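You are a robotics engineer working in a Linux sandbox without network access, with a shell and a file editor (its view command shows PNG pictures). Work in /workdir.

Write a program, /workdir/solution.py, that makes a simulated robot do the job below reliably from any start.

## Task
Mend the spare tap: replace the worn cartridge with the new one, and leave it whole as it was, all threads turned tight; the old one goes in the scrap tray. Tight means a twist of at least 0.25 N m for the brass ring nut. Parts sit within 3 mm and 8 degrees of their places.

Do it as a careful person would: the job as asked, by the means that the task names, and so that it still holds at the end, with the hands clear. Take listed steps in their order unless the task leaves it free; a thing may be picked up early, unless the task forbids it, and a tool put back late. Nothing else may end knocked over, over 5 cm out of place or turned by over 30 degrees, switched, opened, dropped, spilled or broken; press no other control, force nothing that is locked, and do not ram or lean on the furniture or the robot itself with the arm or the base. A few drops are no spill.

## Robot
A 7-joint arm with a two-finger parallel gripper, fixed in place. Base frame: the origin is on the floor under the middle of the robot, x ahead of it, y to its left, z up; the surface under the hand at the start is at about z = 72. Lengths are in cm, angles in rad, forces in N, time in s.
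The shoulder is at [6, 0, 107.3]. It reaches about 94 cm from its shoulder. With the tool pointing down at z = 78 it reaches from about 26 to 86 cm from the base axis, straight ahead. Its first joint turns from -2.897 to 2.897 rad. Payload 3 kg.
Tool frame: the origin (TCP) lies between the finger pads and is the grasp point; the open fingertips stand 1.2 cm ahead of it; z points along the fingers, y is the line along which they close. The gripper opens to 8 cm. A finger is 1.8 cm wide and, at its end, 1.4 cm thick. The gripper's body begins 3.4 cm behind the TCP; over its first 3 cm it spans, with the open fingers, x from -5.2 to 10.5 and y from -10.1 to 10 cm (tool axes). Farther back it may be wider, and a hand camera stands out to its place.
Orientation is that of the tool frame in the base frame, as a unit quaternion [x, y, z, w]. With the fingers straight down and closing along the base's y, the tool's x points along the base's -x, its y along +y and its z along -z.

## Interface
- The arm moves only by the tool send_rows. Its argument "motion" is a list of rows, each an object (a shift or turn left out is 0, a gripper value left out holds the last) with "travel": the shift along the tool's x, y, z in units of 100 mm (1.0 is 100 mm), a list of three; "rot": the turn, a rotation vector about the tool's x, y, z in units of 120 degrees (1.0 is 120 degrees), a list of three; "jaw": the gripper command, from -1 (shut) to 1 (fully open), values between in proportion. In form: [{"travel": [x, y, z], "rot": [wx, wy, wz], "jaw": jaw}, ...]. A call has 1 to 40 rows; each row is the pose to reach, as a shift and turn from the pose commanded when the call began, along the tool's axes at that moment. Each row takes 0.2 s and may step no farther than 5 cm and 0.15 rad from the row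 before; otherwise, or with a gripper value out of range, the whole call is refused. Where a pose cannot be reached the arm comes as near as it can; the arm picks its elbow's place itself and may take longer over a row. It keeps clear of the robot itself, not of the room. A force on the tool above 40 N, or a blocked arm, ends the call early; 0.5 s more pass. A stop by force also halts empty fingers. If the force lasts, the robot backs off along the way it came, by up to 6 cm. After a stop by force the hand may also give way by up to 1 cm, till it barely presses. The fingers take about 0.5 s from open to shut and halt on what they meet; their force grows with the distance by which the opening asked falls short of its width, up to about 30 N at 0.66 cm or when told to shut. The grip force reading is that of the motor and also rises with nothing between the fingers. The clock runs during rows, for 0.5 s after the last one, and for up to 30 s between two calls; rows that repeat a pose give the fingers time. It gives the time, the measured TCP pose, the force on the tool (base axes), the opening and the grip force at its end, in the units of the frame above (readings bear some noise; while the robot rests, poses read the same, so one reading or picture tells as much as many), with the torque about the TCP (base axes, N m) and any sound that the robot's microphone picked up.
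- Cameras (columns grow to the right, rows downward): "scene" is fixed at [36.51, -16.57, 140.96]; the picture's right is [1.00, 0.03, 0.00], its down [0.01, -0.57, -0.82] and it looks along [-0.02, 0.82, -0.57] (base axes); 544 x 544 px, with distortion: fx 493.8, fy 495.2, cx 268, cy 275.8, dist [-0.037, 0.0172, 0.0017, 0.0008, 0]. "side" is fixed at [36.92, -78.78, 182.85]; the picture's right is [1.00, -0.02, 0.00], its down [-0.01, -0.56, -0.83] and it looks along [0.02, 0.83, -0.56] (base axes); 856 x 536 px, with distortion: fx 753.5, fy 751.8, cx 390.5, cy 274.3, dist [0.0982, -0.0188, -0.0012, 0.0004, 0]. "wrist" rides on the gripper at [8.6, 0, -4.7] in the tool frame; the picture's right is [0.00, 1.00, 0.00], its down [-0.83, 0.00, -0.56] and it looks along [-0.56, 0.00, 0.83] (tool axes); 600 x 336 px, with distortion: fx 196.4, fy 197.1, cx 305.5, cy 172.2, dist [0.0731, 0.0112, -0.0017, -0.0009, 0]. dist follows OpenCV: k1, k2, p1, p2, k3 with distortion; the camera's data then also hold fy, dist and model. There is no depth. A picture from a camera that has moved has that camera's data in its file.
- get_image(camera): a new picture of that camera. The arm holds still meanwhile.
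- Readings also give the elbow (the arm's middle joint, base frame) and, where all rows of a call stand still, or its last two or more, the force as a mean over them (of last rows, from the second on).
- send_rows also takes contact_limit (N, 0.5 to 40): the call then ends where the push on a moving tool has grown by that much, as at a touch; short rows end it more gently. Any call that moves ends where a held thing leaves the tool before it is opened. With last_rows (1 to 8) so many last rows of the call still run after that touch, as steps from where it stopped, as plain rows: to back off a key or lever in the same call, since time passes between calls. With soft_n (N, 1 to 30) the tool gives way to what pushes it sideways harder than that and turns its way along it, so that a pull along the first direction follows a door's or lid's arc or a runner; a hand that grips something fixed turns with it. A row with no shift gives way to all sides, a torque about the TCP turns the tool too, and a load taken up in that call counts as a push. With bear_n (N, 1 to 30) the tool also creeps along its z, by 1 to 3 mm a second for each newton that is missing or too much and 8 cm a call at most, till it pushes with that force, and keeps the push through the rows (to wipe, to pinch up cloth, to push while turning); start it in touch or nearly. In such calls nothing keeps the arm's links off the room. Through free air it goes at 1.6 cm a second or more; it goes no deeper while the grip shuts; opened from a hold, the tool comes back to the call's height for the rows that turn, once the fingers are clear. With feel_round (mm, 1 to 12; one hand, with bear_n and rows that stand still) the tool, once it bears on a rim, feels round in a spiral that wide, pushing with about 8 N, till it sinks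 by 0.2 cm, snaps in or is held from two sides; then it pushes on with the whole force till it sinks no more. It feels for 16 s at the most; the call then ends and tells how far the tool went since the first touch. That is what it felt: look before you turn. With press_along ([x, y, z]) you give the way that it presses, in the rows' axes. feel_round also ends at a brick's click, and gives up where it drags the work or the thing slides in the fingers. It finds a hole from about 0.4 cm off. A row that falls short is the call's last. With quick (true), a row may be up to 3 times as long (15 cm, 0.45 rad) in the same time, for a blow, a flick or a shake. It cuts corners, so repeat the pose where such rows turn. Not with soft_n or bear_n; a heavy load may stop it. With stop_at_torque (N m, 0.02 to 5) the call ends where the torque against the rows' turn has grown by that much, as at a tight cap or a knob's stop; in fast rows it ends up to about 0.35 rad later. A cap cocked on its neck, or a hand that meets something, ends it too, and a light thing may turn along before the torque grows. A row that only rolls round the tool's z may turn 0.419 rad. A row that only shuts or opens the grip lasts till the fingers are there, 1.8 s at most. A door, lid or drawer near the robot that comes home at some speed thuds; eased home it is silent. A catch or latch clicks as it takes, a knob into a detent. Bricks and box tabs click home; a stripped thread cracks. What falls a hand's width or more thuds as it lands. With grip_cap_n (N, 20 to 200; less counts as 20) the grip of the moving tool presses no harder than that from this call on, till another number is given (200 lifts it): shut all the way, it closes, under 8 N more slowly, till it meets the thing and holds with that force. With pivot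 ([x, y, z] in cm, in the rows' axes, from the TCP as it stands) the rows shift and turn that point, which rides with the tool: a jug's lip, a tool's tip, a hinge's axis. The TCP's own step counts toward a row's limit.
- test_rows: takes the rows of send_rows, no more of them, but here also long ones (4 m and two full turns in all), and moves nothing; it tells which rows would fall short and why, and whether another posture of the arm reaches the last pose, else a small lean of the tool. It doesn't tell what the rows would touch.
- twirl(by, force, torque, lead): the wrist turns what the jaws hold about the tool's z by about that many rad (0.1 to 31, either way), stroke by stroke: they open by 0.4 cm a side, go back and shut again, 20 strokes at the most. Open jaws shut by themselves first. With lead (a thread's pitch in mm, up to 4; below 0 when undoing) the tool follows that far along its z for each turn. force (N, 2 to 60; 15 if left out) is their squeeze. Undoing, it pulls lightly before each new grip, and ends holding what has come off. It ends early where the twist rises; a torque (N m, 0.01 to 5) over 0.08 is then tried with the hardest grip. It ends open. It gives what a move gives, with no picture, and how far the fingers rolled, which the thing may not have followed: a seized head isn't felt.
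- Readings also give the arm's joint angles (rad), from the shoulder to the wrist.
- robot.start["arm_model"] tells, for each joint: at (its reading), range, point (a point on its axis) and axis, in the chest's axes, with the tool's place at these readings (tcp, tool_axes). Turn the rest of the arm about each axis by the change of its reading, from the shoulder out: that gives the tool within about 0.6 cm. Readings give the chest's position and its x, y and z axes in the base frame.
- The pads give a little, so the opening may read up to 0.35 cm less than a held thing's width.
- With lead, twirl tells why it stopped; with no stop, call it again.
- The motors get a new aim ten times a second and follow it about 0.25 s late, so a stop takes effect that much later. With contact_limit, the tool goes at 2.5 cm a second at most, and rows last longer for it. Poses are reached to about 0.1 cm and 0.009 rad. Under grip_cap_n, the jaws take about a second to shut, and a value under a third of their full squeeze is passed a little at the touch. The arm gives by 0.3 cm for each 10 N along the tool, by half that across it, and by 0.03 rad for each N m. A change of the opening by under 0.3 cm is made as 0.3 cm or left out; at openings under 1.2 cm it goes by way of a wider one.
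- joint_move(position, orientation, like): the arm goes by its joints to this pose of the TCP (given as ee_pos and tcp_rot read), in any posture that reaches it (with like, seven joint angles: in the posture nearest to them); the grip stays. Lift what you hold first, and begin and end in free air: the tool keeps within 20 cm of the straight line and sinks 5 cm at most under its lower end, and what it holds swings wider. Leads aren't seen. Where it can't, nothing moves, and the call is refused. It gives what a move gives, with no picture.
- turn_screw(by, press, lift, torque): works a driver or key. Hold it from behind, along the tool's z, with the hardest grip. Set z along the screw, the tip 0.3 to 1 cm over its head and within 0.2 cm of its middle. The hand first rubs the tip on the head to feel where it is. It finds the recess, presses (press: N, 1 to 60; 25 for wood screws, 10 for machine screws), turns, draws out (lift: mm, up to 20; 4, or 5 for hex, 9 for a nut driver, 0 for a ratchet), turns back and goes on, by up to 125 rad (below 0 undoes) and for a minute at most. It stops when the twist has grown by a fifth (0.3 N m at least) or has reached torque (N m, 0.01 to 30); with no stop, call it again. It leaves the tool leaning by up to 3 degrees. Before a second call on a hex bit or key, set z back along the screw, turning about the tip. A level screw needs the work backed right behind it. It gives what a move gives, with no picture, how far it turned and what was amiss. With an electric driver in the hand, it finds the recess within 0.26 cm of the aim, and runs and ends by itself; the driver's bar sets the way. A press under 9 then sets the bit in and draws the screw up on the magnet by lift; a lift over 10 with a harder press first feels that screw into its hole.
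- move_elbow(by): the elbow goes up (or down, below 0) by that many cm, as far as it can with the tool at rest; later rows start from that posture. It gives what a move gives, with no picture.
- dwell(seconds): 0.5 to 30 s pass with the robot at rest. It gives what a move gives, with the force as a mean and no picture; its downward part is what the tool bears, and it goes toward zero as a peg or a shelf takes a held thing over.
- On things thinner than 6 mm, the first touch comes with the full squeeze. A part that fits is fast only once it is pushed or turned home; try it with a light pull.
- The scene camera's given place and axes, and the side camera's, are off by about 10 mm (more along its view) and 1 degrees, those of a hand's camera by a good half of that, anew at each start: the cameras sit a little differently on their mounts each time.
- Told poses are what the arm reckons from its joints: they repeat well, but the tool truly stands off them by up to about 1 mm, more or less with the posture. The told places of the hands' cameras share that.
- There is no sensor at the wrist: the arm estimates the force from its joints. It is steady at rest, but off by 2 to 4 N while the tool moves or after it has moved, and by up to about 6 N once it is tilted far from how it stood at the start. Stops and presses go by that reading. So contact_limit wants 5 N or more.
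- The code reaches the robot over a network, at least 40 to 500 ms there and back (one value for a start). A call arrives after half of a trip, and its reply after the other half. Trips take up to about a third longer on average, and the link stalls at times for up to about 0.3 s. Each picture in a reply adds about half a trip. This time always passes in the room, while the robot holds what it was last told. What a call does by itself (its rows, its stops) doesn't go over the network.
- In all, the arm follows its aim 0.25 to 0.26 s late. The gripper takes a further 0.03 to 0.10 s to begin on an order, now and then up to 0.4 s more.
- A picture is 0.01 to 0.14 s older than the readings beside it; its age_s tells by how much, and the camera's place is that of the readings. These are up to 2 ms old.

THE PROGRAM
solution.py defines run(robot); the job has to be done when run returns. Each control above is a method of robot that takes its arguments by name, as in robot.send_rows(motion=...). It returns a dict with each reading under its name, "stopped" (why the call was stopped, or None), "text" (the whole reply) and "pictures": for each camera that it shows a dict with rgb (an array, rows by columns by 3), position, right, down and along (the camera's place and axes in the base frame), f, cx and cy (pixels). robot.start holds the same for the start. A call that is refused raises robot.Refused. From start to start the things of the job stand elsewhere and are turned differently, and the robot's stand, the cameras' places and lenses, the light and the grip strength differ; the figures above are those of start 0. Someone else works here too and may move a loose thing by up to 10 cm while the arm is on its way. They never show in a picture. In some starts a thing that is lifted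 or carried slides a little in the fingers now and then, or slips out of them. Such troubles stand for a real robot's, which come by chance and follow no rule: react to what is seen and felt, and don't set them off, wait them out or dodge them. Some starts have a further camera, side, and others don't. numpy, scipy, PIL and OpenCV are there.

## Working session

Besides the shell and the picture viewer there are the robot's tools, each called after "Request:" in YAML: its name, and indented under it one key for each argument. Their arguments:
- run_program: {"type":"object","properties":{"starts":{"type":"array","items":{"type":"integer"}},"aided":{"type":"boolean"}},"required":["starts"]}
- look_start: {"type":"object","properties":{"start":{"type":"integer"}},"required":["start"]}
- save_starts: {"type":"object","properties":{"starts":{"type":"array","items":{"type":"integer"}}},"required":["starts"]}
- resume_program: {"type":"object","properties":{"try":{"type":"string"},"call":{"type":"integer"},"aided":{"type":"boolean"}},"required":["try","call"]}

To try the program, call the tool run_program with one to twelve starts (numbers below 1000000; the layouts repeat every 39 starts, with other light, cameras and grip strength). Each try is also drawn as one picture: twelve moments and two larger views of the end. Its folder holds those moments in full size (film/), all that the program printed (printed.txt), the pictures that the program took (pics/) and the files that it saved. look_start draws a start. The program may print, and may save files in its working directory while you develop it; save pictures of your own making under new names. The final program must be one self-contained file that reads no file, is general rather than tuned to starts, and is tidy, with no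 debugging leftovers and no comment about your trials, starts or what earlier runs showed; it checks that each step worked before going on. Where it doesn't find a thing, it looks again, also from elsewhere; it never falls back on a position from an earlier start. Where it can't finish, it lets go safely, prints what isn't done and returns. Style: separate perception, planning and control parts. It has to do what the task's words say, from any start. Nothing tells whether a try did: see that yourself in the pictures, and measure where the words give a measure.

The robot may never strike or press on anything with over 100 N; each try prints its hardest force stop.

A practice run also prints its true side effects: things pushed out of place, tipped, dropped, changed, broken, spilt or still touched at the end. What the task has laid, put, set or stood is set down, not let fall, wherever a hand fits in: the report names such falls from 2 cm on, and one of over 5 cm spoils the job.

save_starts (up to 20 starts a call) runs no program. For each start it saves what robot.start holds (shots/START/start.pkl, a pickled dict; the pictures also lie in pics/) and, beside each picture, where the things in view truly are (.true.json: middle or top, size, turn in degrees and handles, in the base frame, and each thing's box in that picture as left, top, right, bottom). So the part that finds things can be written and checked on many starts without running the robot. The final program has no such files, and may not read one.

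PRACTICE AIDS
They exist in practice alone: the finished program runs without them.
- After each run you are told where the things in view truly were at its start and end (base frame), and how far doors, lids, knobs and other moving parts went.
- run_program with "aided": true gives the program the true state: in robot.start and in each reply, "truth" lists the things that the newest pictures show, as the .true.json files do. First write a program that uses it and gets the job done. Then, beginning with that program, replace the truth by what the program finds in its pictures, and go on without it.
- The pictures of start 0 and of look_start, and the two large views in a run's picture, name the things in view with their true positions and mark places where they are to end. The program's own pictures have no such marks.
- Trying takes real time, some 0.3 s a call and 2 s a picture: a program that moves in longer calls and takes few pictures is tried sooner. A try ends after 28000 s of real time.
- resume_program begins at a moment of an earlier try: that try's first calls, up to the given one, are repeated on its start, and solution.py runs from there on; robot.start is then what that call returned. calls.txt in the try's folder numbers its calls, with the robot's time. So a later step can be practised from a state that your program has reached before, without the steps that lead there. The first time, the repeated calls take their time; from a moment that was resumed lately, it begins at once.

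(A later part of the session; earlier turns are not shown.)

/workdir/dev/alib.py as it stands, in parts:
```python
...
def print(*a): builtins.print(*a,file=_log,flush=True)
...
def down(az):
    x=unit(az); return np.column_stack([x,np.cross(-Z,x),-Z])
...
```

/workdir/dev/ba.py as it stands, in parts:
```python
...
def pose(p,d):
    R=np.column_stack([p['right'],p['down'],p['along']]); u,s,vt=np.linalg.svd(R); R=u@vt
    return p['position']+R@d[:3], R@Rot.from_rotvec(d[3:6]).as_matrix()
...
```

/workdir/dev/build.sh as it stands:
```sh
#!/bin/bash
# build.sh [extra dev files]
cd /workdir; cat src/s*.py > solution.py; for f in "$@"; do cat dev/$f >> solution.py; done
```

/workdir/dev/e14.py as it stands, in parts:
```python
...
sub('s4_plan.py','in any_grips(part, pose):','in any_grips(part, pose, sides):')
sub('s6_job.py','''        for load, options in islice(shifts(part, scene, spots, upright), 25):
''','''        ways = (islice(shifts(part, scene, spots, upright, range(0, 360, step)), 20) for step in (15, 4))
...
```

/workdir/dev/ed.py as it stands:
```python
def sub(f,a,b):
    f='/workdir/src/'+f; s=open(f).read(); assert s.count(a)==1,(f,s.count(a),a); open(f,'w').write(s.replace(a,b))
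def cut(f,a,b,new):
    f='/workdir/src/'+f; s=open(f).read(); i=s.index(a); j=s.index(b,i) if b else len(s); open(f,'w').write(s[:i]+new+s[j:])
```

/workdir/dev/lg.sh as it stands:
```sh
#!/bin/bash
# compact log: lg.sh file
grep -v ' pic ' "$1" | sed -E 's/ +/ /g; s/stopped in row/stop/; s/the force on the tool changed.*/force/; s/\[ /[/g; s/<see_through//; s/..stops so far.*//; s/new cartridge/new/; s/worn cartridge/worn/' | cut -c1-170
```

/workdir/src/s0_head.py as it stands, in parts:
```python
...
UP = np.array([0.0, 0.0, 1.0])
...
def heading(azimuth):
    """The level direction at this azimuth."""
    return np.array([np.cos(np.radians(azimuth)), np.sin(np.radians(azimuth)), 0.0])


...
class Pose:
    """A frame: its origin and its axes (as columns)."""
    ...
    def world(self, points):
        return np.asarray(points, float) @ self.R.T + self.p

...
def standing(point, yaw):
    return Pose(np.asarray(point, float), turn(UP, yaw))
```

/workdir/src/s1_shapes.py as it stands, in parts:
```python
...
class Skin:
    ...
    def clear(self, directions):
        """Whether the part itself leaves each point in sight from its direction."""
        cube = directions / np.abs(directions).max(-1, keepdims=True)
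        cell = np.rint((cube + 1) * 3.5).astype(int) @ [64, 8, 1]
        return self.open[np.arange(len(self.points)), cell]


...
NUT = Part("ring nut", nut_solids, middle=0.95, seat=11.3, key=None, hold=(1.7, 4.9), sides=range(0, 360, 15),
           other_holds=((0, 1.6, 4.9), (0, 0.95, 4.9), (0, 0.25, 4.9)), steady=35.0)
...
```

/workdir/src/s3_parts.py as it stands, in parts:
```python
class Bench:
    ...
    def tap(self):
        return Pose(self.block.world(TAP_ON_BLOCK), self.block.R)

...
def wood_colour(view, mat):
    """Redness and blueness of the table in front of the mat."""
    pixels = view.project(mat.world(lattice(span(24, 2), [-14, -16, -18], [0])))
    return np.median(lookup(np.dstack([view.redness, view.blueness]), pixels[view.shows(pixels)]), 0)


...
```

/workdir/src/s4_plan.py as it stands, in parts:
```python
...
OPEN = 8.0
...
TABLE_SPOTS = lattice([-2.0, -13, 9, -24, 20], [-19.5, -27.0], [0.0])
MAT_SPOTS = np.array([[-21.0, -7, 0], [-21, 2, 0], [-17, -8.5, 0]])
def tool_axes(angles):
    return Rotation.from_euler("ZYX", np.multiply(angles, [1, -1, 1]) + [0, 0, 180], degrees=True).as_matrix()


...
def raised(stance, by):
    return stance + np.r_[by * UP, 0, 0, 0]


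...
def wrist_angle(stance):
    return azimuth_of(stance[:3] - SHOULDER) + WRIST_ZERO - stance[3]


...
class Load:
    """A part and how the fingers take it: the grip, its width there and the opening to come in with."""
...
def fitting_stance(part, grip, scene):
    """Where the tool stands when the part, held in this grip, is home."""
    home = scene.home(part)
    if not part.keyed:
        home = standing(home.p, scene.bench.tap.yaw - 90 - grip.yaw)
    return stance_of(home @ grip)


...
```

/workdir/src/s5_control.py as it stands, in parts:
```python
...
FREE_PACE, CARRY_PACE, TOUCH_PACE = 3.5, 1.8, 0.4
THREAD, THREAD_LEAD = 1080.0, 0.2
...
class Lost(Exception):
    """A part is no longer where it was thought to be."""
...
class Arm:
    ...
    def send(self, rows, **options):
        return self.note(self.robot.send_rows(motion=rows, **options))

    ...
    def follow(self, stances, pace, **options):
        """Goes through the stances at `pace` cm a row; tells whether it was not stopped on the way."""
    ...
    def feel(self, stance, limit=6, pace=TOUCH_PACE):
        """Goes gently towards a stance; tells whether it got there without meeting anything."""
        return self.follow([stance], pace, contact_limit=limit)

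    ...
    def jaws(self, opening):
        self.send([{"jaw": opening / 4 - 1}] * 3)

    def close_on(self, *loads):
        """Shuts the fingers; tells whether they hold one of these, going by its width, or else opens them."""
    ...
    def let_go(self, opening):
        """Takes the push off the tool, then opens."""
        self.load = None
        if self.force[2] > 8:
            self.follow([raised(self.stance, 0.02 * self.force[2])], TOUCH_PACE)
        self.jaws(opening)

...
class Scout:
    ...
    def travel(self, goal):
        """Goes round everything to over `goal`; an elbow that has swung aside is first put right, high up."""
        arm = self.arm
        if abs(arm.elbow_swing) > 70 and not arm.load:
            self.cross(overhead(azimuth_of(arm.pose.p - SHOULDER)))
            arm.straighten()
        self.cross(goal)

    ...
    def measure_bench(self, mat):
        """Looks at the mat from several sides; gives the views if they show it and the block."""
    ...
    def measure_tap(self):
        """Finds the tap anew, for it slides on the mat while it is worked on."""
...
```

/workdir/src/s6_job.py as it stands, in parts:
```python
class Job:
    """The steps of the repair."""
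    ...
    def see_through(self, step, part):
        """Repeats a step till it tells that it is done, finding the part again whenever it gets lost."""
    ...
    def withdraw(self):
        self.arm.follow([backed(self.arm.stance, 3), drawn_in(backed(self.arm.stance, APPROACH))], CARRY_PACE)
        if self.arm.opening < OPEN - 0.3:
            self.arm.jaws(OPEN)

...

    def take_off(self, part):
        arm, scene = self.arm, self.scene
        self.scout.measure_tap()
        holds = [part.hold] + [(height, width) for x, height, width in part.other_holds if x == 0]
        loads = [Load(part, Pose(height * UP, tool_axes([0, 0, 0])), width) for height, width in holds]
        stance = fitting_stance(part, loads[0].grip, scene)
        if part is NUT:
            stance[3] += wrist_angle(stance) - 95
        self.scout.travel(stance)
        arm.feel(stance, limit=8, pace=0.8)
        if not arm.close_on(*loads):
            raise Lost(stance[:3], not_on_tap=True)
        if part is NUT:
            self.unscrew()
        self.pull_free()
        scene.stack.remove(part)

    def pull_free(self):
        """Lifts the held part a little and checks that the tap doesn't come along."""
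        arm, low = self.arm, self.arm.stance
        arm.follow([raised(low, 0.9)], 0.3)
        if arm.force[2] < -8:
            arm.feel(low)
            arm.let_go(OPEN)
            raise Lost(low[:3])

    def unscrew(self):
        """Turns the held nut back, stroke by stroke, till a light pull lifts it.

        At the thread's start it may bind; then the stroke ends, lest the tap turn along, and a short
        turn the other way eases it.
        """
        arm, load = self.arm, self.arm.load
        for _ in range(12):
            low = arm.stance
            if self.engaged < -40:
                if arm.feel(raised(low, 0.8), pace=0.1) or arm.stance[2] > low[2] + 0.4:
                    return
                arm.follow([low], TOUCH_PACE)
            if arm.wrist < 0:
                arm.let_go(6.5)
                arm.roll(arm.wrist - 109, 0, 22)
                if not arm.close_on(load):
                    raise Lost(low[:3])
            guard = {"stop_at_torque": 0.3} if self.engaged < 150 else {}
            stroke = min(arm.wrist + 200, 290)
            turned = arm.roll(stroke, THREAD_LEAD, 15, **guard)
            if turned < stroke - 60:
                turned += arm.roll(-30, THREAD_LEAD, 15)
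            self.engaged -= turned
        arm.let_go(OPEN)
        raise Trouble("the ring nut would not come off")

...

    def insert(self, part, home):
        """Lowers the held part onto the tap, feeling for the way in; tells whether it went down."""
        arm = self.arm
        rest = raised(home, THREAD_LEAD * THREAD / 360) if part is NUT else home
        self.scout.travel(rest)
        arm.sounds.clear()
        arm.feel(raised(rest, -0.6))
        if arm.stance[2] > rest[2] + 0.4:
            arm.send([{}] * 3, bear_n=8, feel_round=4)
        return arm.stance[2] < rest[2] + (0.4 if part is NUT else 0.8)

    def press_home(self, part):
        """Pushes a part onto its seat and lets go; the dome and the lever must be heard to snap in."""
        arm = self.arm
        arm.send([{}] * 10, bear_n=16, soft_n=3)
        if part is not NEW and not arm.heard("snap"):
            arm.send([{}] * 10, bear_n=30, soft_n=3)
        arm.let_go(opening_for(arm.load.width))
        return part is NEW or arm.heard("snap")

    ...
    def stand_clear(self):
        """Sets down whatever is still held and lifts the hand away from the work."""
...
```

Request:
run_program:
  starts: [147,148,149,150,151,152,153,154,155,156,157,158]

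```text
start 147: the program ran to its end; ended at 547 s after 259 calls; force stops 0; side effects: none; picture: runs/055_start147/film.png
truly, at the start (base frame, cm): new cartridge middle [44.2, 70.2, 76.5], turned -171.0 degrees; chrome dome middle [54.8, 60.5, 85.5], turned -45.0 degrees; chrome lever middle [57.7, 57.6, 89.0], turned -45.0 degrees; scrap tray top [65.8, 41.0, 73.4], turned -45.0 degrees
truly, at the end (base frame, cm): new cartridge middle [54.7, 60.5, 85.7], turned -44.0 degrees; chrome dome middle [54.7, 60.5, 85.5], turned -46.0 degrees; chrome lever middle [57.6, 57.6, 89.0], turned -45.0 degrees; worn cartridge middle [65.9, 41.2, 76.9], turned 0.0 degrees; scrap tray top [65.8, 41.0, 73.4], turned -45.0 degrees; spare tap middle [58.4, 56.8, 79.3], turned -45.0 degrees; green work board middle [56.2, 59.0, 72.5], turned -45.0 degrees; scrap tray middle [65.8, 41.0, 74.1], turned -45.0 degrees
Done: take off the lever
Done: take off the dome
Done: take off the ring nut
Done: put the worn cartridge in the scrap tray
Done: fit the new cartridge
Done: fit the ring nut
Done: fit the dome
Done: fit the lever

start 148: the program ran to its end; ended at 420 s after 184 calls; force stops 6, the hardest at 56 N; side effects: tap body was pushed out of place; picture: runs/055_start148/film.png
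truly, at the start (base frame, cm): new cartridge middle [30.3, 71.9, 76.5], turned -178.0 degrees; chrome dome middle [40.7, 67.5, 85.5], turned -45.0 degrees; chrome lever middle [43.5, 64.7, 89.0], turned -45.0 degrees; scrap tray top [51.6, 48.1, 73.4], turned -45.0 degrees
truly, at the end (base frame, cm): new cartridge middle [29.0, 69.6, 85.6], turned -28.0 degrees; brass ring nut middle [29.1, 69.6, 85.8], turned 176.0 degrees; chrome dome middle [23.9, 61.9, 73.3], turned -51.0 degrees; chrome lever middle [29.8, 50.8, 74.2], turned -45.0 degrees; worn cartridge middle [51.7, 48.1, 76.8], turned 0.0 degrees; scrap tray top [51.6, 48.1, 73.4], turned -45.0 degrees; spare tap middle [33.7, 67.1, 79.3], turned -28.0 degrees; green work board middle [42.1, 66.1, 72.5], turned -45.0 degrees; scrap tray middle [51.6, 48.1, 74.1], turned -45.0 degrees
Done: take off the lever
Done: take off the dome
Done: take off the ring nut
Done: put the worn cartridge in the scrap tray
Done: fit the new cartridge
Stopped: the arm was held up on its way. Not done: fit the ring nut; fit the dome; fit the lever

start 149: the program ran to its end; ended at 572 s after 244 calls; force stops 0; side effects: none; picture: runs/055_start149/film.png
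truly, at the start (base frame, cm): new cartridge middle [32.9, 57.8, 76.5], turned -123.0 degrees; chrome dome middle [47.7, 46.3, 85.5], turned -45.0 degrees; chrome lever middle [50.6, 43.4, 89.0], turned -45.0 degrees; scrap tray top [58.7, 26.9, 73.4], turned -45.0 degrees; spare tap middle [51.4, 42.6, 79.3], turned -45.0 degrees; green work board middle [49.1, 44.9, 72.5], turned -45.0 degrees; scrap tray middle [58.7, 26.9, 74.1], turned -45.0 degrees
truly, at the end (base frame, cm): new cartridge middle [47.7, 46.3, 85.7], turned -44.0 degrees; chrome dome middle [47.7, 46.4, 85.5], turned 169.0 degrees; chrome lever middle [50.6, 43.5, 89.0], turned -44.0 degrees; worn cartridge middle [58.8, 27.0, 76.9], turned 1.0 degrees; scrap tray top [58.7, 26.9, 73.4], turned -45.0 degrees; spare tap middle [51.4, 42.7, 79.3], turned -45.0 degrees; green work board middle [49.2, 44.9, 72.5], turned -45.0 degrees; scrap tray middle [58.7, 26.9, 74.1], turned -45.0 degrees
Done: take off the lever
Done: take off the dome
Done: take off the ring nut
Done: put the worn cartridge in the scrap tray
Done: fit the new cartridge
Done: fit the ring nut
Done: fit the dome
Done: fit the lever

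start 150: the program ran to its end; ended at 598 s after 232 calls; force stops 0; side effects: none; picture: runs/055_start150/film.png
truly, at the start (base frame, cm): new cartridge middle [41.6, 71.6, 76.5], turned -148.0 degrees; chrome dome middle [51.3, 64.0, 85.5], turned -45.0 degrees; chrome lever middle [54.1, 61.1, 89.0], turned -45.0 degrees; scrap tray top [62.2, 44.5, 73.4], turned -45.0 degrees
truly, at the end (base frame, cm): new cartridge middle [51.3, 64.2, 85.7], turned -43.0 degrees; chrome dome middle [51.4, 64.2, 85.5], turned -45.0 degrees; chrome lever middle [54.3, 61.4, 89.0], turned -43.0 degrees; worn cartridge middle [62.1, 44.4, 76.9], turned 0.0 degrees; scrap tray top [62.3, 44.6, 73.4], turned -45.0 degrees; spare tap middle [55.1, 60.5, 79.3], turned -45.0 degrees; green work board middle [52.7, 62.7, 72.5], turned -45.0 degrees; scrap tray middle [62.3, 44.6, 74.1], turned -45.0 degrees
Done: take off the lever
Done: take off the dome
Done: take off the ring nut
Done: put the worn cartridge in the scrap tray
Done: fit the new cartridge
Done: fit the ring nut
Done: fit the dome
Done: fit the lever

start 151: the program ran to its end; ended at 460 s after 202 calls; force stops 0; side effects: none; picture: runs/055_start151/film.png
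truly, at the start (base frame, cm): new cartridge middle [45.9, 68.0, 76.5], turned 13.0 degrees; chrome dome middle [54.8, 60.5, 85.5], turned -45.0 degrees; chrome lever middle [57.7, 57.6, 89.0], turned -45.0 degrees; scrap tray top [65.8, 41.0, 73.4], turned -45.0 degrees
truly, at the end (base frame, cm): new cartridge middle [54.7, 60.4, 85.7], turned -45.0 degrees; chrome dome middle [54.7, 60.5, 85.5], turned -45.0 degrees; chrome lever middle [57.6, 57.6, 89.0], turned -45.0 degrees; worn cartridge middle [65.8, 41.0, 76.9], turned 0.0 degrees; scrap tray top [65.8, 41.0, 73.4], turned -45.0 degrees; spare tap middle [58.4, 56.8, 79.3], turned -45.0 degrees; green work board middle [56.2, 59.0, 72.5], turned -45.0 degrees; scrap tray middle [65.8, 41.0, 74.1], turned -45.0 degrees
Done: take off the lever
Done: take off the dome
Done: take off the ring nut
Done: put the worn cartridge in the scrap tray
Done: fit the new cartridge
Done: fit the ring nut
Done: fit the dome
Done: fit the lever

start 152: the program ran to its end; ended at 546 s after 233 calls; force stops 0; side effects: none; picture: runs/055_start152/film.png
truly, at the start (base frame, cm): new cartridge middle [38.7, 75.6, 76.5], turned -115.0 degrees; chrome dome middle [47.7, 67.5, 85.5], turned -45.0 degrees; chrome lever middle [50.6, 64.7, 89.0], turned -45.0 degrees; scrap tray top [58.7, 48.1, 73.4], turned -45.0 degrees
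truly, at the end (base frame, cm): new cartridge middle [47.7, 67.5, 85.7], turned -45.0 degrees; chrome dome middle [47.7, 67.6, 85.5], turned -46.0 degrees; chrome lever middle [50.5, 64.6, 89.0], turned -46.0 degrees; worn cartridge middle [58.7, 47.9, 76.9], turned 0.0 degrees; scrap tray top [58.7, 48.1, 73.4], turned -45.0 degrees; spare tap middle [51.4, 63.8, 79.3], turned -45.0 degrees; green work board middle [49.1, 66.1, 72.5], turned -45.0 degrees; scrap tray middle [58.7, 48.1, 74.1], turned -45.0 degrees
Done: take off the lever
Done: take off the dome
Done: take off the ring nut
Done: put the worn cartridge in the scrap tray
Done: fit the new cartridge
Done: fit the ring nut
Done: fit the dome
Done: fit the lever

start 153: the program ran to its end; ended at 675 s after 304 calls; force stops 0; side effects: none; picture: runs/055_start153/film.png
truly, at the start (base frame, cm): new cartridge middle [38.2, 68.8, 76.5], turned 15.0 degrees; chrome dome middle [47.7, 60.5, 85.5], turned -45.0 degrees; chrome lever middle [50.6, 57.6, 89.0], turned -45.0 degrees; scrap tray top [58.7, 41.0, 73.4], turned -45.0 degrees
truly, at the end (base frame, cm): new cartridge middle [47.5, 60.4, 85.7], turned -45.0 degrees; chrome dome middle [47.6, 60.5, 85.5], turned -46.0 degrees; chrome lever middle [50.4, 57.6, 89.0], turned -45.0 degrees; worn cartridge middle [59.0, 41.1, 76.9], turned 0.0 degrees; scrap tray top [58.7, 41.0, 73.4], turned -45.0 degrees; spare tap middle [51.2, 56.8, 79.3], turned -45.0 degrees; green work board middle [49.1, 59.0, 72.5], turned -45.0 degrees; scrap tray middle [58.7, 41.0, 74.1], turned -45.0 degrees; tap leaflet middle [61.5, 80.3, 85.3], turned -44.0 degrees
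Done: take off the lever
Done: take off the dome
Done: take off the ring nut
Done: put the worn cartridge in the scrap tray
Done: fit the new cartridge
Done: fit the ring nut
Done: fit the dome
Done: fit the lever

start 154: the program ran to its end; ended at 450 s after 191 calls; force stops 0; side effects: none; picture: runs/055_start154/film.png
truly, at the start (base frame, cm): new cartridge middle [35.7, 62.2, 76.5], turned -20.0 degrees; chrome dome middle [47.7, 53.4, 85.5], turned -45.0 degrees; chrome lever middle [50.6, 50.5, 89.0], turned -45.0 degrees; scrap tray top [58.7, 33.9, 73.4], turned -45.0 degrees
truly, at the end (base frame, cm): new cartridge middle [47.6, 53.3, 85.7], turned -45.0 degrees; chrome dome middle [47.7, 53.4, 85.5], turned -46.0 degrees; chrome lever middle [50.6, 50.5, 89.0], turned -46.0 degrees; worn cartridge middle [58.5, 33.7, 76.9], turned 0.0 degrees; scrap tray top [58.7, 33.9, 73.4], turned -45.0 degrees; spare tap middle [51.4, 49.7, 79.3], turned -45.0 degrees; green work board middle [49.1, 52.0, 72.5], turned -45.0 degrees; scrap tray middle [58.7, 33.9, 74.1], turned -45.0 degrees
Done: take off the lever
Done: take off the dome
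Done: take off the ring nut
Done: put the worn cartridge in the scrap tray
Done: fit the new cartridge
Done: fit the ring nut
Done: fit the dome
Done: fit the lever

start 155: the program ran to its end; ended at 446 s after 213 calls; force stops 0; side effects: none; picture: runs/055_start155/film.png
truly, at the start (base frame, cm): new cartridge middle [35.5, 71.8, 76.5], turned -82.0 degrees; chrome dome middle [47.7, 60.5, 85.5], turned -45.0 degrees; chrome lever middle [50.6, 57.6, 89.0], turned -45.0 degrees; scrap tray top [58.7, 41.0, 73.4], turned -45.0 degrees; spare tap middle [51.4, 56.7, 79.3], turned -45.0 degrees; green work board middle [49.1, 59.0, 72.5], turned -45.0 degrees; scrap tray middle [58.7, 41.0, 74.1], turned -45.0 degrees
truly, at the end (base frame, cm): new cartridge middle [47.6, 60.6, 85.7], turned -45.0 degrees; chrome dome middle [47.7, 60.6, 85.5], turned -46.0 degrees; chrome lever middle [50.5, 57.7, 89.0], turned -45.0 degrees; worn cartridge middle [58.3, 41.0, 76.9], turned 0.0 degrees; scrap tray top [58.7, 41.0, 73.4], turned -45.0 degrees; spare tap middle [51.3, 56.8, 79.3], turned -45.0 degrees; green work board middle [49.2, 59.1, 72.5], turned -45.0 degrees; scrap tray middle [58.7, 41.0, 74.1], turned -45.0 degrees
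Done: take off the lever
Done: take off the dome
Done: take off the ring nut
Done: put the worn cartridge in the scrap tray
Done: fit the new cartridge
Done: fit the ring nut
Done: fit the dome
Done: fit the lever

start 156: the program ran to its end; ended at 400 s after 153 calls; force stops 0; side effects: none; picture: runs/055_start156/film.png
truly, at the start (base frame, cm): new cartridge middle [27.2, 68.1, 76.5], turned -5.0 degrees; chrome dome middle [40.7, 60.5, 85.5], turned -45.0 degrees; chrome lever middle [43.5, 57.6, 89.0], turned -45.0 degrees; scrap tray top [51.6, 41.0, 73.4], turned -45.0 degrees; spare tap middle [44.4, 56.7, 79.3], turned -45.0 degrees
truly, at the end (base frame, cm): new cartridge middle [27.2, 68.1, 76.5], turned -5.0 degrees; brass ring nut middle [40.6, 60.5, 85.2], turned -45.0 degrees; chrome dome middle [40.1, 59.8, 87.7], turned -31.0 degrees; chrome lever middle [29.7, 43.8, 74.2], turned -45.0 degrees; worn cartridge middle [40.6, 60.4, 85.7], turned -45.0 degrees; scrap tray top [51.6, 41.0, 73.4], turned -45.0 degrees; spare tap middle [44.4, 56.7, 79.3], turned -45.0 degrees; green work board middle [42.1, 59.0, 72.5], turned -45.0 degrees; scrap tray middle [51.6, 41.0, 74.1], turned -45.0 degrees
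Done: take off the lever
Stopped: the dome could not be found. Not done: take off the dome; take off the ring nut; put the worn cartridge in the scrap tray; fit the new cartridge; fit the ring nut; fit the dome; fit the lever

start 157: the program ran to its end; ended at 486 s after 222 calls; force stops 0; side effects: none; picture: runs/055_start157/film.png
truly, at the start (base frame, cm): new cartridge middle [41.3, 69.7, 76.5], turned 123.0 degrees; chrome dome middle [51.3, 64.0, 85.5], turned -45.0 degrees; chrome lever middle [54.1, 61.1, 89.0], turned -45.0 degrees; scrap tray top [62.2, 44.5, 73.4], turned -45.0 degrees; scrap tray middle [62.2, 44.5, 74.1], turned -45.0 degrees
truly, at the end (base frame, cm): new cartridge middle [51.3, 64.1, 85.7], turned -46.0 degrees; chrome dome middle [51.3, 64.1, 85.5], turned -46.0 degrees; chrome lever middle [54.2, 61.2, 89.0], turned -46.0 degrees; worn cartridge middle [62.2, 44.3, 76.9], turned 0.0 degrees; scrap tray top [62.2, 44.6, 73.4], turned -45.0 degrees; spare tap middle [55.0, 60.3, 79.3], turned -46.0 degrees; green work board middle [52.7, 62.6, 72.5], turned -45.0 degrees; scrap tray middle [62.2, 44.6, 74.1], turned -45.0 degrees
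Done: take off the lever
Done: take off the dome
Done: take off the ring nut
Done: put the worn cartridge in the scrap tray
Done: fit the new cartridge
Done: fit the ring nut
Done: fit the dome
Done: fit the lever

start 158: the program ran to its end; ended at 449 s after 208 calls; force stops 0; side effects: none; picture: runs/055_start158/film.png
truly, at the start (base frame, cm): new cartridge middle [41.0, 66.1, 76.5], turned -88.0 degrees; chrome dome middle [51.3, 56.9, 85.5], turned -45.0 degrees; chrome lever middle [54.1, 54.0, 89.0], turned -45.0 degrees; scrap tray top [62.2, 37.5, 73.4], turned -45.0 degrees; scrap tray middle [62.2, 37.5, 74.1], turned -45.0 degrees; spare tap middle [55.0, 53.2, 79.3], turned -45.0 degrees
truly, at the end (base frame, cm): new cartridge middle [51.2, 57.0, 85.7], turned -45.0 degrees; chrome dome middle [51.3, 57.0, 85.5], turned -45.0 degrees; chrome lever middle [54.1, 54.1, 89.0], turned -45.0 degrees; worn cartridge middle [62.4, 37.7, 76.9], turned 1.0 degrees; scrap tray top [62.2, 37.5, 73.4], turned -45.0 degrees; spare tap middle [54.9, 53.3, 79.3], turned -45.0 degrees; green work board middle [52.7, 55.5, 72.5], turned -45.0 degrees; scrap tray middle [62.2, 37.5, 74.1], turned -45.0 degrees
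Done: take off the lever
Done: take off the dome
Done: take off the ring nut
Done: put the worn cartridge in the scrap tray
Done: fit the new cartridge
Done: fit the ring nut
Done: fit the dome
Done: fit the lever
```

```bash
cd /workdir && dev/lg.sh runs/055_start148/log.txt | cut -c1-190 | tail -78 | head -72
```

```text
117 t269 pick<install n2 [-10.15 -4. 86.29] [194 0 0] q3 5 q7 59 F[0 0 1] w 4.00 
 ## find_again support 13.9 moved [0.02 0.09 0. ]
 ## confirm new at [-10.21 -4. 0.01] yaw 104 tilt 0 0.3s
119 t271 pick<install n4 [-10.12 -3.98 81.92] [194 0 0] q3 5 q7 59 F[-1 0 2] w 4.00 
 ## find_again support 15.1 moved [-0.02 0.07 0. ]
 ## confirm new at [-10.21 -4. 0.01] yaw 104 tilt 0 0.3s
121 t273 feel<pick<install n6 [-10.28 -4.01 79.42] [194 0 0] q3 4 q7 59 F[-1 0 2] w 4.00 
122 t275 jaws<close_on<pick n3 [-10.27 -4.02 79.41] [194 0 0] q3 4 q7 59 F[-1 0 2] w 0.82 
123 t276 travel<insert<install n26 [-10.2 -3.92 85.6 ] [195 0 0] q3 5 q7 59 F[-1 -1 1] w 0.00 stop 4: the held thing left the tool; the commande 
 ## install LOST [30.71 71.89 85.6 ]
124 t278 withdraw<recover n5 [-10.2 -3.96 92.61] [195 0 0] q3 5 q7 58 F[-2 -1 1] w 0.00 
125 t280 jaws<withdraw<recover n3 [-10.2 -3.96 92.6 ] [195 0 0] q3 5 q7 58 F[-2 -1 1] w 8.00 
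126 t282 travel<look_round<locate n6 [-10.2 -3.9 95.49] [171 0 0] q3 2 q7 81 F[-1 -1 1] w 8.00 
128 t287 travel<look_round<locate n19 [-10.28 -3.93 95.43] [291 0 0] q3 21 q7 -33 F[-1 0 1] w 8.00 
130 t292 travel<look_round<locate n19 [-10.16 -3.94 95.54] [411 0 0] q3 39 q7 -147 F[0 0 0] w 8.00 
 ## look_round support 10.8 tilt 0 3.6s
132 t297 travel<record<locate n5 [-22.84 -6.89 95.51] [411 0 0] q3 36 q7 -143 F[-1 0 2] w 8.00 
134 t302 travel<record<locate n19 [-4.17 2.72 95.48] [291 0 0] q3 22 q7 -41 F[-1 0 2] w 8.00 
136 t307 travel<record<locate n19 [-1.88 -13.63 95.45] [171 0 0] q3 11 q7 80 F[0 0 1] w 8.00 
 ## locate new at [-10.47 -3.9 0.01] yaw 106 tilt 0 rib True 4.1s
138 t310 travel<measure_tap<install n9 [0.01 -0.01 95.94] [225 0 0] q3 17 q7 23 F[-1 -1 1] w 8.00 
 ## measure_tap tap [40.71 67.49 73. ] yaw -44.9 0.2s
140 t312 travel<pick<install n8 [-10.42 -3.92 86.33] [196 0 0] q3 12 q7 61 F[0 0 1] w 8.00 
141 t314 jaws<pick<install n3 [-10.43 -3.9 86.36] [196 0 0] q3 12 q7 60 F[-1 0 1] w 4.00 
142 t315 pick<install n2 [-10.47 -3.94 86.36] [196 0 0] q3 12 q7 60 F[-1 0 0] w 4.00 
 ## find_again support 13.9 moved [-0.03 0.06 0. ]
 ## confirm new at [-10.46 -3.91 0.01] yaw 106 tilt 0 0.3s
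144 t317 pick<install n4 [-10.48 -3.83 81.91] [196 0 0] q3 11 q7 60 F[0 0 1] w 4.00 
 ## find_again support 15.4 moved [-0.04 0.06 0. ]
 ## confirm new at [-10.46 -3.91 0.01] yaw 106 tilt 0 0.3s
146 t319 feel<pick<install n6 [-10.47 -4.01 79.4 ] [196 0 0] q3 11 q7 61 F[-1 0 0] w 4.00 
147 t321 jaws<close_on<pick n3 [-10.46 -4.02 79.4 ] [196 0 0] q3 11 q7 61 F[-1 0 1] w 0.82 
148 t327 travel<insert<install n26 [0.04 0.11 94.39] [315 0 0] q3 30 q7 -62 F[-1 0 0] w 0.82 
149 t331 feel<insert<install n18 [0.03 0.02 88.96] [315 0 0] q3 29 q7 -61 F[1 -2 1] w 0.82 stop 16: force
150 t335 insert<install n3 [0.12 -0.13 88.58] [316 0 1] q3 29 q7 -61 F[1 0 1] w 0.82 stop 3: it sank and bears again, or is held from t ['the tool went since the first to
151 t338 press_home<install n10 [0.07 0.01 88.52] [316 0 0] q3 29 q7 -62 F[-1 -3 16] w 0.82 
152 t339 let_go<press_home<install n2 [0.06 0.03 88.53] [316 0 0] q3 29 q7 -61 F[0 -2 11] w 0.82 
153 t341 jaws<let_go<press_home n3 [0.06 0. 88.55] [316 0 0] q3 29 q7 -61 F[0 -2 1] w 4.03 
154 t343 withdraw<install n5 [0.12 -0.15 94.93] [316 0 0] q3 30 q7 -62 F[0 -1 0] w 4.03 
155 t344 jaws<withdraw<install n3 [0.12 -0.14 94.92] [316 0 0] q3 30 q7 -62 F[0 -1 0] w 8.00 
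 ## install ======== new True 1.2s
156 t348 travel<measure_tap<install n15 [0.02 0.02 96.03] [225 0 0] q3 16 q7 23 F[0 0 2] w 8.00 
 ## measure_tap tap [40.71 67.47 73. ] yaw -44.9 0.3s
158 t353 travel<pick<install n19 [-22.02 -19.47 80.64] [315 0 0] q3 30 q7 -32 F[0 0 1] w 8.00 
159 t354 pick<install n2 [-22.01 -19.46 80.67] [315 0 0] q3 30 q7 -32 F[0 0 1] w 8.00 
 ## find_again support 12.0 moved [-0.01 -0.13 0.01]
 ## confirm ring nut at [-21.99 -19.48 -1. ] yaw -45 tilt 0 0.3s
161 t356 pick<install n4 [-21.95 -19.47 76.01] [315 0 1] q3 27 q7 -31 F[-1 0 2] w 8.00 
 ## find_again support 11.5 moved [-0.03 -0.15 0.01]
 ## confirm ring nut at [-21.99 -19.48 -1. ] yaw -45 tilt 0 0.3s
163 t359 feel<pick<install n5 [-21.96 -19.47 73.66] [315 0 0] q3 26 q7 -31 F[-1 0 1] w 8.00 
164 t360 jaws<close_on<pick n3 [-22. -19.47 73.65] [315 0 0] q3 26 q7 -32 F[-1 0 1] w 4.72 
165 t366 travel<insert<install n25 [-0.01 -0.03 93.34] [226 0 0] q3 14 q7 22 F[0 -1 0] w 4.65 
166 t370 feel<insert<install n20 [-0.02 0.02 87.02] [225 0 0] q3 13 q7 23 F[0 0 3] w 4.65 stop 18: force
167 t388 insert<install n3 [-0.46 -0.62 87.02] [226 0 0] q3 13 q7 23 F[-4 11 8] w 4.65 ['the tool went since the first touch: [-0.77, -0.14, 0.0]']
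168 t389 pull_free<install n5 [-0.35 -0.74 87.12] [226 0 -1] q3 13 q7 23 F[-4 6 -3] w 4.65 
169 t393 travel<land<put_down n26 [-8.25 -6.89 87.12] [224 -2 0] q3 13 q7 34 F[0 1 -16] w 4.67 stop 15: the force on the tool passed its limit at 
170 t395 travel<land<put_down n3 [-8.23 -6.94 90.11] [224 -2 0] q3 14 q7 34 F[0 -1 -20] w 4.65 
171 t397 travel<land<put_down n18 [-8.96 -6.69 86.99] [224 -5 1] q3 12 q7 37 F[0 0 -17] w 4.70 stop 6: the force on the tool passed its limit at 
172 t398 travel<land<put_down n3 [-8.82 -6.62 89.98] [224 -5 1] q3 12 q7 36 F[0 -1 -19] w 4.67 
173 t400 travel<land<put_down n16 [-9.05 -6.68 86.91] [223 -7 2] q3 11 q7 39 F[0 -2 -18] w 4.67 stop 6: the force on the tool passed its limit at 
174 t401 travel<land<put_down n3 [-8.98 -6.57 89.67] [223 -7 1] q3 12 q7 38 F[-1 -1 -20] w 4.67 
175 t403 travel<land<put_down n17 [-9.4 -6.62 86.77] [223 -8 1] q3 10 q7 40 F[-2 -2 -14] w 4.70 stop 6: the force on the tool passed its limit at 
176 t405 travel<land<put_down n3 [-9.31 -6.64 89.51] [223 -8 2] q3 11 q7 40 F[0 0 -20] w 4.67 
177 t406 travel<land<put_down n17 [-9.55 -6.69 86.7 ] [222 -9 2] q3 9 q7 42 F[1 1 -16] w 4.70 stop 6: the force on the tool passed its limit at 
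178 t408 travel<land<put_down n3 [-9.53 -6.62 89.42] [222 -9 2] q3 10 q7 41 F[0 0 -20] w 4.70 
179 t410 travel<land<put_down n16 [-9.71 -6.69 86.5 ] [222 -10 2] q3 9 q7 43 F[1 1 -17] w 4.70 stop 6: the force on the tool passed its limit at 
180 t411 travel<land<put_down n3 [-9.64 -6.6 89.26] [222 -11 2] q3 10 q7 42 F[0 1 -20] w 4.70 
181 t414 feel<stand_clear<run n23 [-9.7 -6.68 86.3 ] [222 -11 2] q3 9 q7 43 F[0 2 -17] w 4.70 stop 9: force
182 t416 jaws<let_go<stand_clear n3 [-9.66 -6.68 86.2 ] [222 -11 2] q3 9 q7 43 F[1 -1 0] w 8.00 
183 t417 withdraw<stand_clear<run n5 [-9.9 -7.92 93.04] [222 -11 2] q3 10 q7 43 F[1 -1 -1] w 8.00 
184 t420 travel<stand_clear<run n8 [-0.04 -14.09 104.98] [225 0 0] q3 14 q7 24 F[0 0 1] w 8.00 
```

View /workdir/runs/055_start148/film.png

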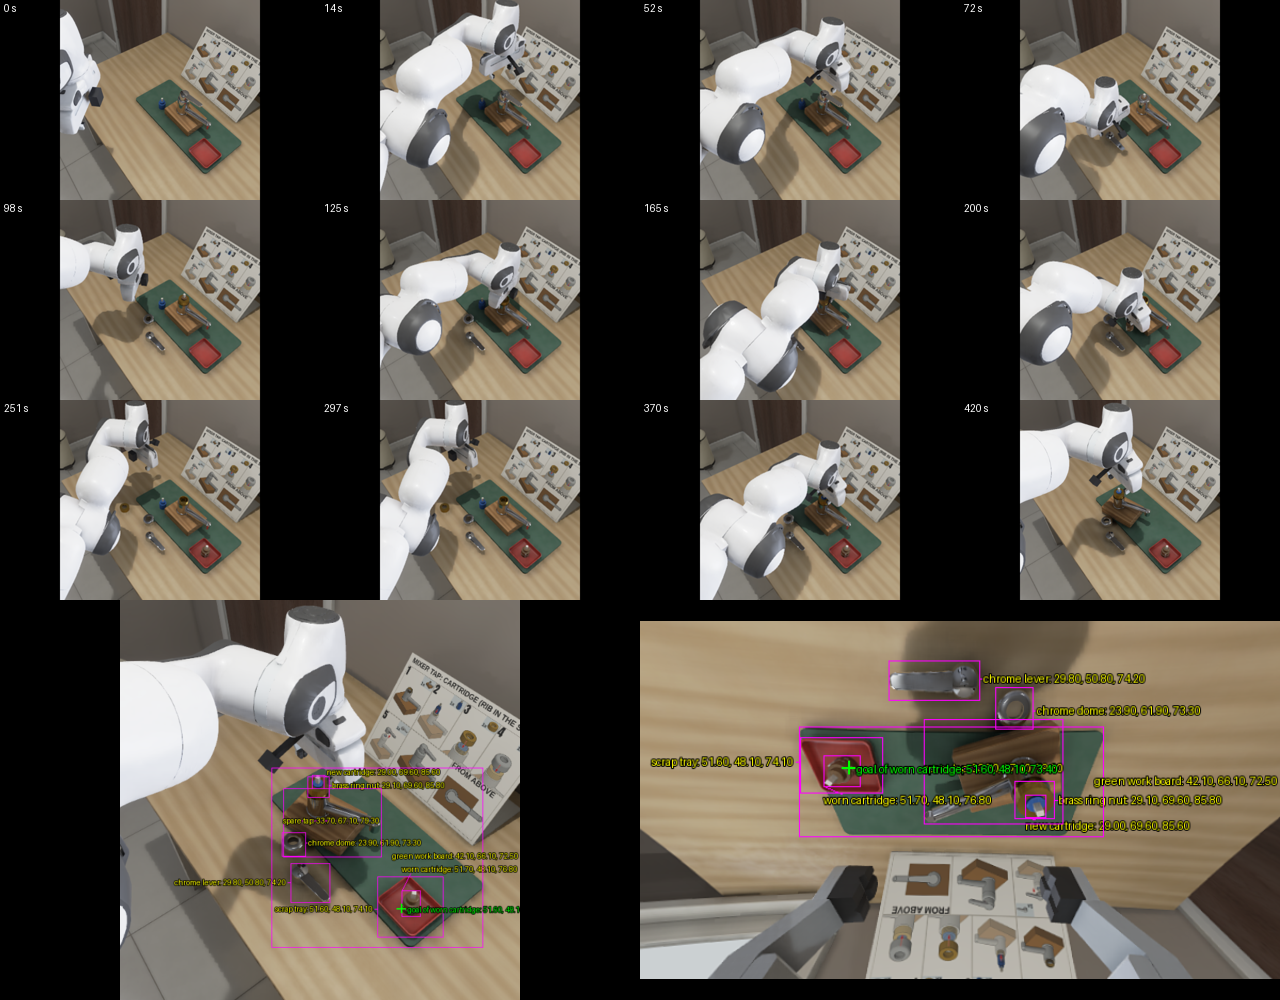

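```bash
cd /workdir && dev/lg.sh runs/055_start156/log.txt | cut -c1-190 | sed -n '17,60p'
```

```text
 23 t55 jaws<withdraw<land n3 [0.11 -19.5 80.79] [315 0 0] q3 9 q7 -63 F[0 0 1] w 7.99 
 ## find_again support 19.1 moved [0.16 -0.13 0.01]
 ## confirm lever at [0.07 -19.48 -1. ] yaw -45 tilt 0 0.4s
 ## set_aside ======== lever True 1.2s
 25 t60 travel<measure_tap<take_off n19 [0.02 -0.05 96.02] [225 0 0] q3 1 q7 16 F[0 0 0] w 7.99 
 ## measure_tap tap [40.61 60.44 73. ] yaw -45.1 0.2s
 27 t62 travel<take_off<set_aside n3 [-0.03 0.01 90.41] [225 0 0] q3 1 q7 16 F[-1 0 1] w 7.99 
 28 t64 feel<take_off<set_aside n7 [0.06 0.01 86.07] [225 0 0] q3 1 q7 16 F[-2 1 2] w 7.99 
 29 t66 jaws<close_on<take_off n3 [0.02 0.02 86.07] [225 0 0] q3 1 q7 16 F[-1 0 2] w 5.40 
 30 t67 pull_free<take_off<set_aside n5 [0.03 0.03 86.99] [225 0 0] q3 1 q7 16 F[-1 1 1] w 5.40 ['heard: pop']
 31 t69 travel<land<put_down n24 [-1.59 -2.99 93.46] [225 0 0] q3 2 q7 18 F[-1 -1 0] w 0.00 stop 6: the held thing left the tool; the commande 
 ## set_aside LOST [37.37 59.46 93.46]
 32 t71 withdraw<recover n5 [-1.6 -3.04 100.45] [225 0 0] q3 3 q7 18 F[-1 1 1] w 0.00 
 33 t72 jaws<withdraw<recover n3 [-1.6 -3.04 100.45] [225 0 0] q3 3 q7 18 F[-1 1 1] w 7.99 
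 34 t76 travel<look_round<locate n12 [-1.6 -2.97 95.57] [162 0 0] q3 -5 q7 78 F[-1 -1 0] w 7.99 
 36 t80 travel<look_round<locate n19 [-1.6 -2.99 95.4 ] [283 0 0] q3 14 q7 -35 F[-1 0 0] w 7.99 
 38 t85 travel<look_round<locate n19 [-1.58 -2.98 95.49] [402 0 0] q3 33 q7 -148 F[0 1 0] w 7.99 
 ## look_round support -0.9 tilt 73 3.8s
 ## locate dome not loose rib True 3.8s
 40 t94 travel<measure_tap<take_off n27 [-0.01 0.01 96.03] [225 0 0] q3 3 q7 16 F[-1 1 0] w 7.99 
 ## measure_tap tap [40.55 60.45 73. ] yaw -45.0 0.2s
 42 t96 travel<take_off<set_aside n3 [-0. -0. 90.45] [225 0 0] q3 3 q7 17 F[0 -1 1] w 7.99 
 43 t98 feel<take_off<set_aside n7 [0.02 0.02 86.14] [225 0 0] q3 3 q7 17 F[-1 -1 3] w 7.99 
 44 t100 jaws<close_on<take_off n3 [0.08 0.04 86.31] [225 0 0] q3 3 q7 17 F[0 0 4] w 4.81 
 45 t101 jaws<close_on<take_off n3 [0.08 0.04 86.32] [225 0 0] q3 3 q7 17 F[-1 0 1] w 7.99 
 ## set_aside LOST [40.55 60.45 86.05]
 46 t103 withdraw<recover n5 [0.08 -0.01 93.06] [225 0 0] q3 4 q7 17 F[1 -1 0] w 7.99 
 47 t106 travel<look_round<locate n11 [-0.11 -0.01 95.55] [160 0 0] q3 -6 q7 78 F[-1 0 1] w 7.99 
 49 t111 travel<look_round<locate n19 [0.07 0.07 95.47] [280 0 0] q3 13 q7 -35 F[0 0 0] w 7.99 
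 51 t115 travel<look_round<locate n19 [-0.04 -0.03 95.52] [400 0 0] q3 34 q7 -147 F[-1 0 1] w 7.99 
 ## look_round support -0.9 tilt 72 3.9s
 ## locate dome not loose rib True 3.9s
 53 t120 travel<look_round<locate n4 [2.18 7.04 95.38] [397 0 0] q3 30 q7 -149 F[-1 -1 0] w 7.99 
 55 t125 travel<look_round<locate n19 [2.12 7. 95.54] [277 0 0] q3 10 q7 -36 F[-1 1 1] w 7.99 
 57 t130 travel<look_round<locate n19 [2.09 7.02 95.57] [157 0 0] q3 -8 q7 77 F[0 0 0] w 7.99 
 ## look_round support -0.9 tilt 90 3.9s
 59 t135 travel<look_round<locate n6 [2.16 -9.98 95.46] [161 0 0] q3 -7 q7 78 F[-1 0 1] w 7.99 
 61 t140 travel<look_round<locate n19 [2.09 -9.94 95.51] [281 0 0] q3 6 q7 -39 F[-1 -1 1] w 7.99 
 63 t144 travel<look_round<locate n19 [2.07 -9.96 95.46] [401 0 0] q3 20 q7 -155 F[-1 0 0] w 7.99 
 ## look_round support -0.7 tilt 90 3.8s
 65 t150 travel<look_round<locate n8 [-15.04 5.35 95.57] [410 0 0] q3 18 q7 -156 F[-1 -1 1] w 7.99 
 67 t155 travel<look_round<locate n19 [-15.01 5.32 95.55] [290 0 0] q3 5 q7 -39 F[-1 0 1] w 7.99 
 69 t159 travel<look_round<locate n19 [-15.09 5.36 95.52] [170 0 0] q3 -8 q7 78 F[0 0 1] w 7.99 
 ## look_round support -2.1 tilt 66 3.8s
```

View /workdir/runs/055_start156/film.png

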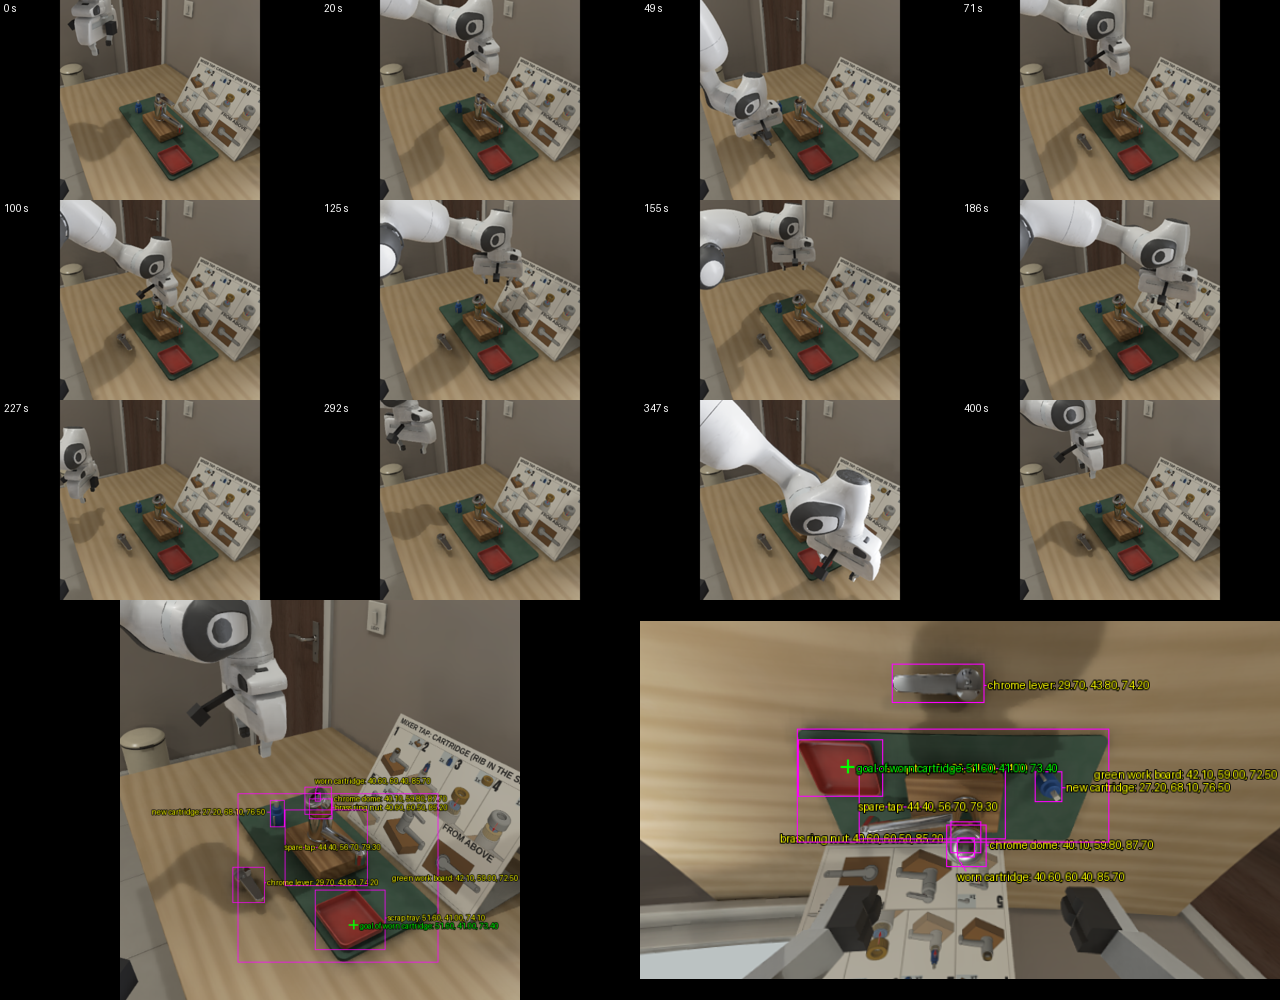

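```bash
cd /workdir/dev && python - <<'EOF'
from ed import *
cut('s6_job.py', '    def take_off(self, part):', '    def unscrew(self):', '''    def take_off(self, part):
        """Takes a part off the tap; one that has fallen back onto it may be perched above its seat."""
        arm, scene = self.arm, self.scene
        self.scout.measure_tap()
        holds = [part.hold] + [(height, width) for x, height, width in part.other_holds if x == 0]
        loads = [Load(part, Pose(height * UP, tool_axes([0, 0, 0])), width) for height, width in holds]
        stance = fitting_stance(part, loads[0].grip, scene)
        if part is NUT:
            stance[3] += wrist_angle(stance) - 95
        self.scout.travel(stance)
        for perch in (0, 1.3, 2.6, 0):
            arm.feel(raised(stance, perch), limit=8, pace=0.8)
            if arm.close_on(*loads):
                break
        else:
            raise Lost(stance[:3], not_on_tap=True)
        if part is NUT:
            self.unscrew()
        self.pull_free()
        scene.stack.remove(part)

    def pull_free(self):
        """Lifts the held part a little and checks that it rises without the tap coming along."""
        arm, low = self.arm, self.arm.stance
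        for _ in range(3):
            arm.follow([raised(low, 0.9)], 0.3)
            if arm.force[2] < -8:
                break
            if arm.stance[2] > low[2] + 0.6:
                return
        arm.feel(low)
        arm.let_go(OPEN)
        raise Lost(low[:3])

    def on_thread(self):
        """Whether the held nut withstands a light pull; if not, it stays lifted."""
        arm, low = self.arm, self.arm.stance
        if arm.feel(raised(low, 0.8), pace=0.1) or arm.stance[2] > low[2] + 0.4:
            return False
        arm.follow([low], TOUCH_PACE)
        return True

''')
sub('s6_job.py', '''            low = arm.stance
            if self.engaged < -40:
                if arm.feel(raised(low, 0.8), pace=0.1) or arm.stance[2] > low[2] + 0.4:
                    return
                arm.follow([low], TOUCH_PACE)
            if arm.wrist < 0:
''', '''            if self.engaged < -40 and not self.on_thread():
                return
            if arm.wrist < 0:
''')
sub('s6_job.py', '''                if not arm.close_on(load):
                    raise Lost(low[:3])
''', '''                if not arm.close_on(load):
                    raise Lost(arm.pose.p)
''')
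cut('s6_job.py', '    def insert(self, part, home):', '    def press_home(self, part):', '''    def insert(self, part, home):
        """Lowers the held part onto the tap, feeling for the way in; tells whether it went down.

        A nut that has slid in the fingers seems to stop short, so there a light pull decides.
        """
        arm = self.arm
        rest = raised(home, THREAD_LEAD * THREAD / 360) if part is NUT else home
        self.scout.travel(rest)
        arm.sounds.clear()
        arm.feel(raised(rest, -0.6))
        if arm.stance[2] < rest[2] + 0.4 or (part is NUT and self.on_thread()):
            return True
        arm.send([{}] * 3, bear_n=8, feel_round=4)
        return arm.stance[2] < rest[2] + (0.4 if part is NUT else 0.8)

''')
EOF
cd ..; cat > dev/resume.py <<'EOF'


# ---- development: begin in the middle of a job ----
def _run(robot):
    job = Job(robot); cfg = eval(open('/workdir/dev/resume.cfg').read())
    if cfg.get('open'): job.arm.jaws(OPEN); job.withdraw()
    job.scout.scene = None
    mat = standing(np.r_[cfg['tap'], 72] + 2 * heading(-45), -45)
    views = job.scout.measure_bench(mat); sc = job.scene
    job.scout.wood = wood_colour(views[0], sc.bench.mat)
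    sc.bare = list(sc.bench.mat.world(TABLE_SPOTS)) + list(sc.bench.mat.world(MAT_SPOTS))
    sc.stack = cfg['stack']; job.engaged = cfg.get('engaged', THREAD)
    for part, (u, v, z, yaw) in cfg['loose'].items(): sc.loose[part] = standing(sc.bench.tap.world([u, v, z]), yaw)
    sc.rib_seen = True
    for name, part in cfg['steps']:
        job.see_through(getattr(job, name), part); print('Done', name, part.name)
    job.stand_clear()
EOF
echo "dict(tap=[40.6,60.45], stack=[WORN,NUT,DOME], loose={LEVER:(0,-19.5,-1,-45), NEW:(-15,-4,0,-95)}, steps=[('set_aside',DOME)])" > dev/resume.cfg; dev/build.sh proxy.py resume.py
```

```text
(no output)
```

Request:
resume_program:
  try: "055_start156"
  call: 33
  aided: true

```text
start 156: the program ran to its end; ended at 141 s after 34 calls; force stops 0; side effects: none; picture: runs/056_start156/film.png
truly, at the start (base frame, cm): new cartridge middle [27.2, 68.1, 76.5], turned -5.0 degrees; chrome dome middle [40.7, 60.5, 85.5], turned -45.0 degrees; chrome lever middle [43.5, 57.6, 89.0], turned -45.0 degrees; scrap tray top [51.6, 41.0, 73.4], turned -45.0 degrees; spare tap middle [44.4, 56.7, 79.3], turned -45.0 degrees
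truly, at the end (base frame, cm): new cartridge middle [27.2, 68.1, 76.5], turned -5.0 degrees; brass ring nut middle [40.6, 60.5, 85.2], turned -45.0 degrees; chrome dome middle [18.3, 53.7, 73.3], turned -30.0 degrees; chrome lever middle [29.7, 43.8, 74.2], turned -45.0 degrees; worn cartridge middle [40.6, 60.4, 85.7], turned -45.0 degrees; scrap tray top [51.6, 41.0, 73.4], turned -45.0 degrees; spare tap middle [44.3, 56.8, 79.3], turned -45.0 degrees; green work board middle [42.1, 59.0, 72.5], turned -45.0 degrees; scrap tray middle [51.6, 41.0, 74.1], turned -45.0 degrees
Done set_aside dome
```

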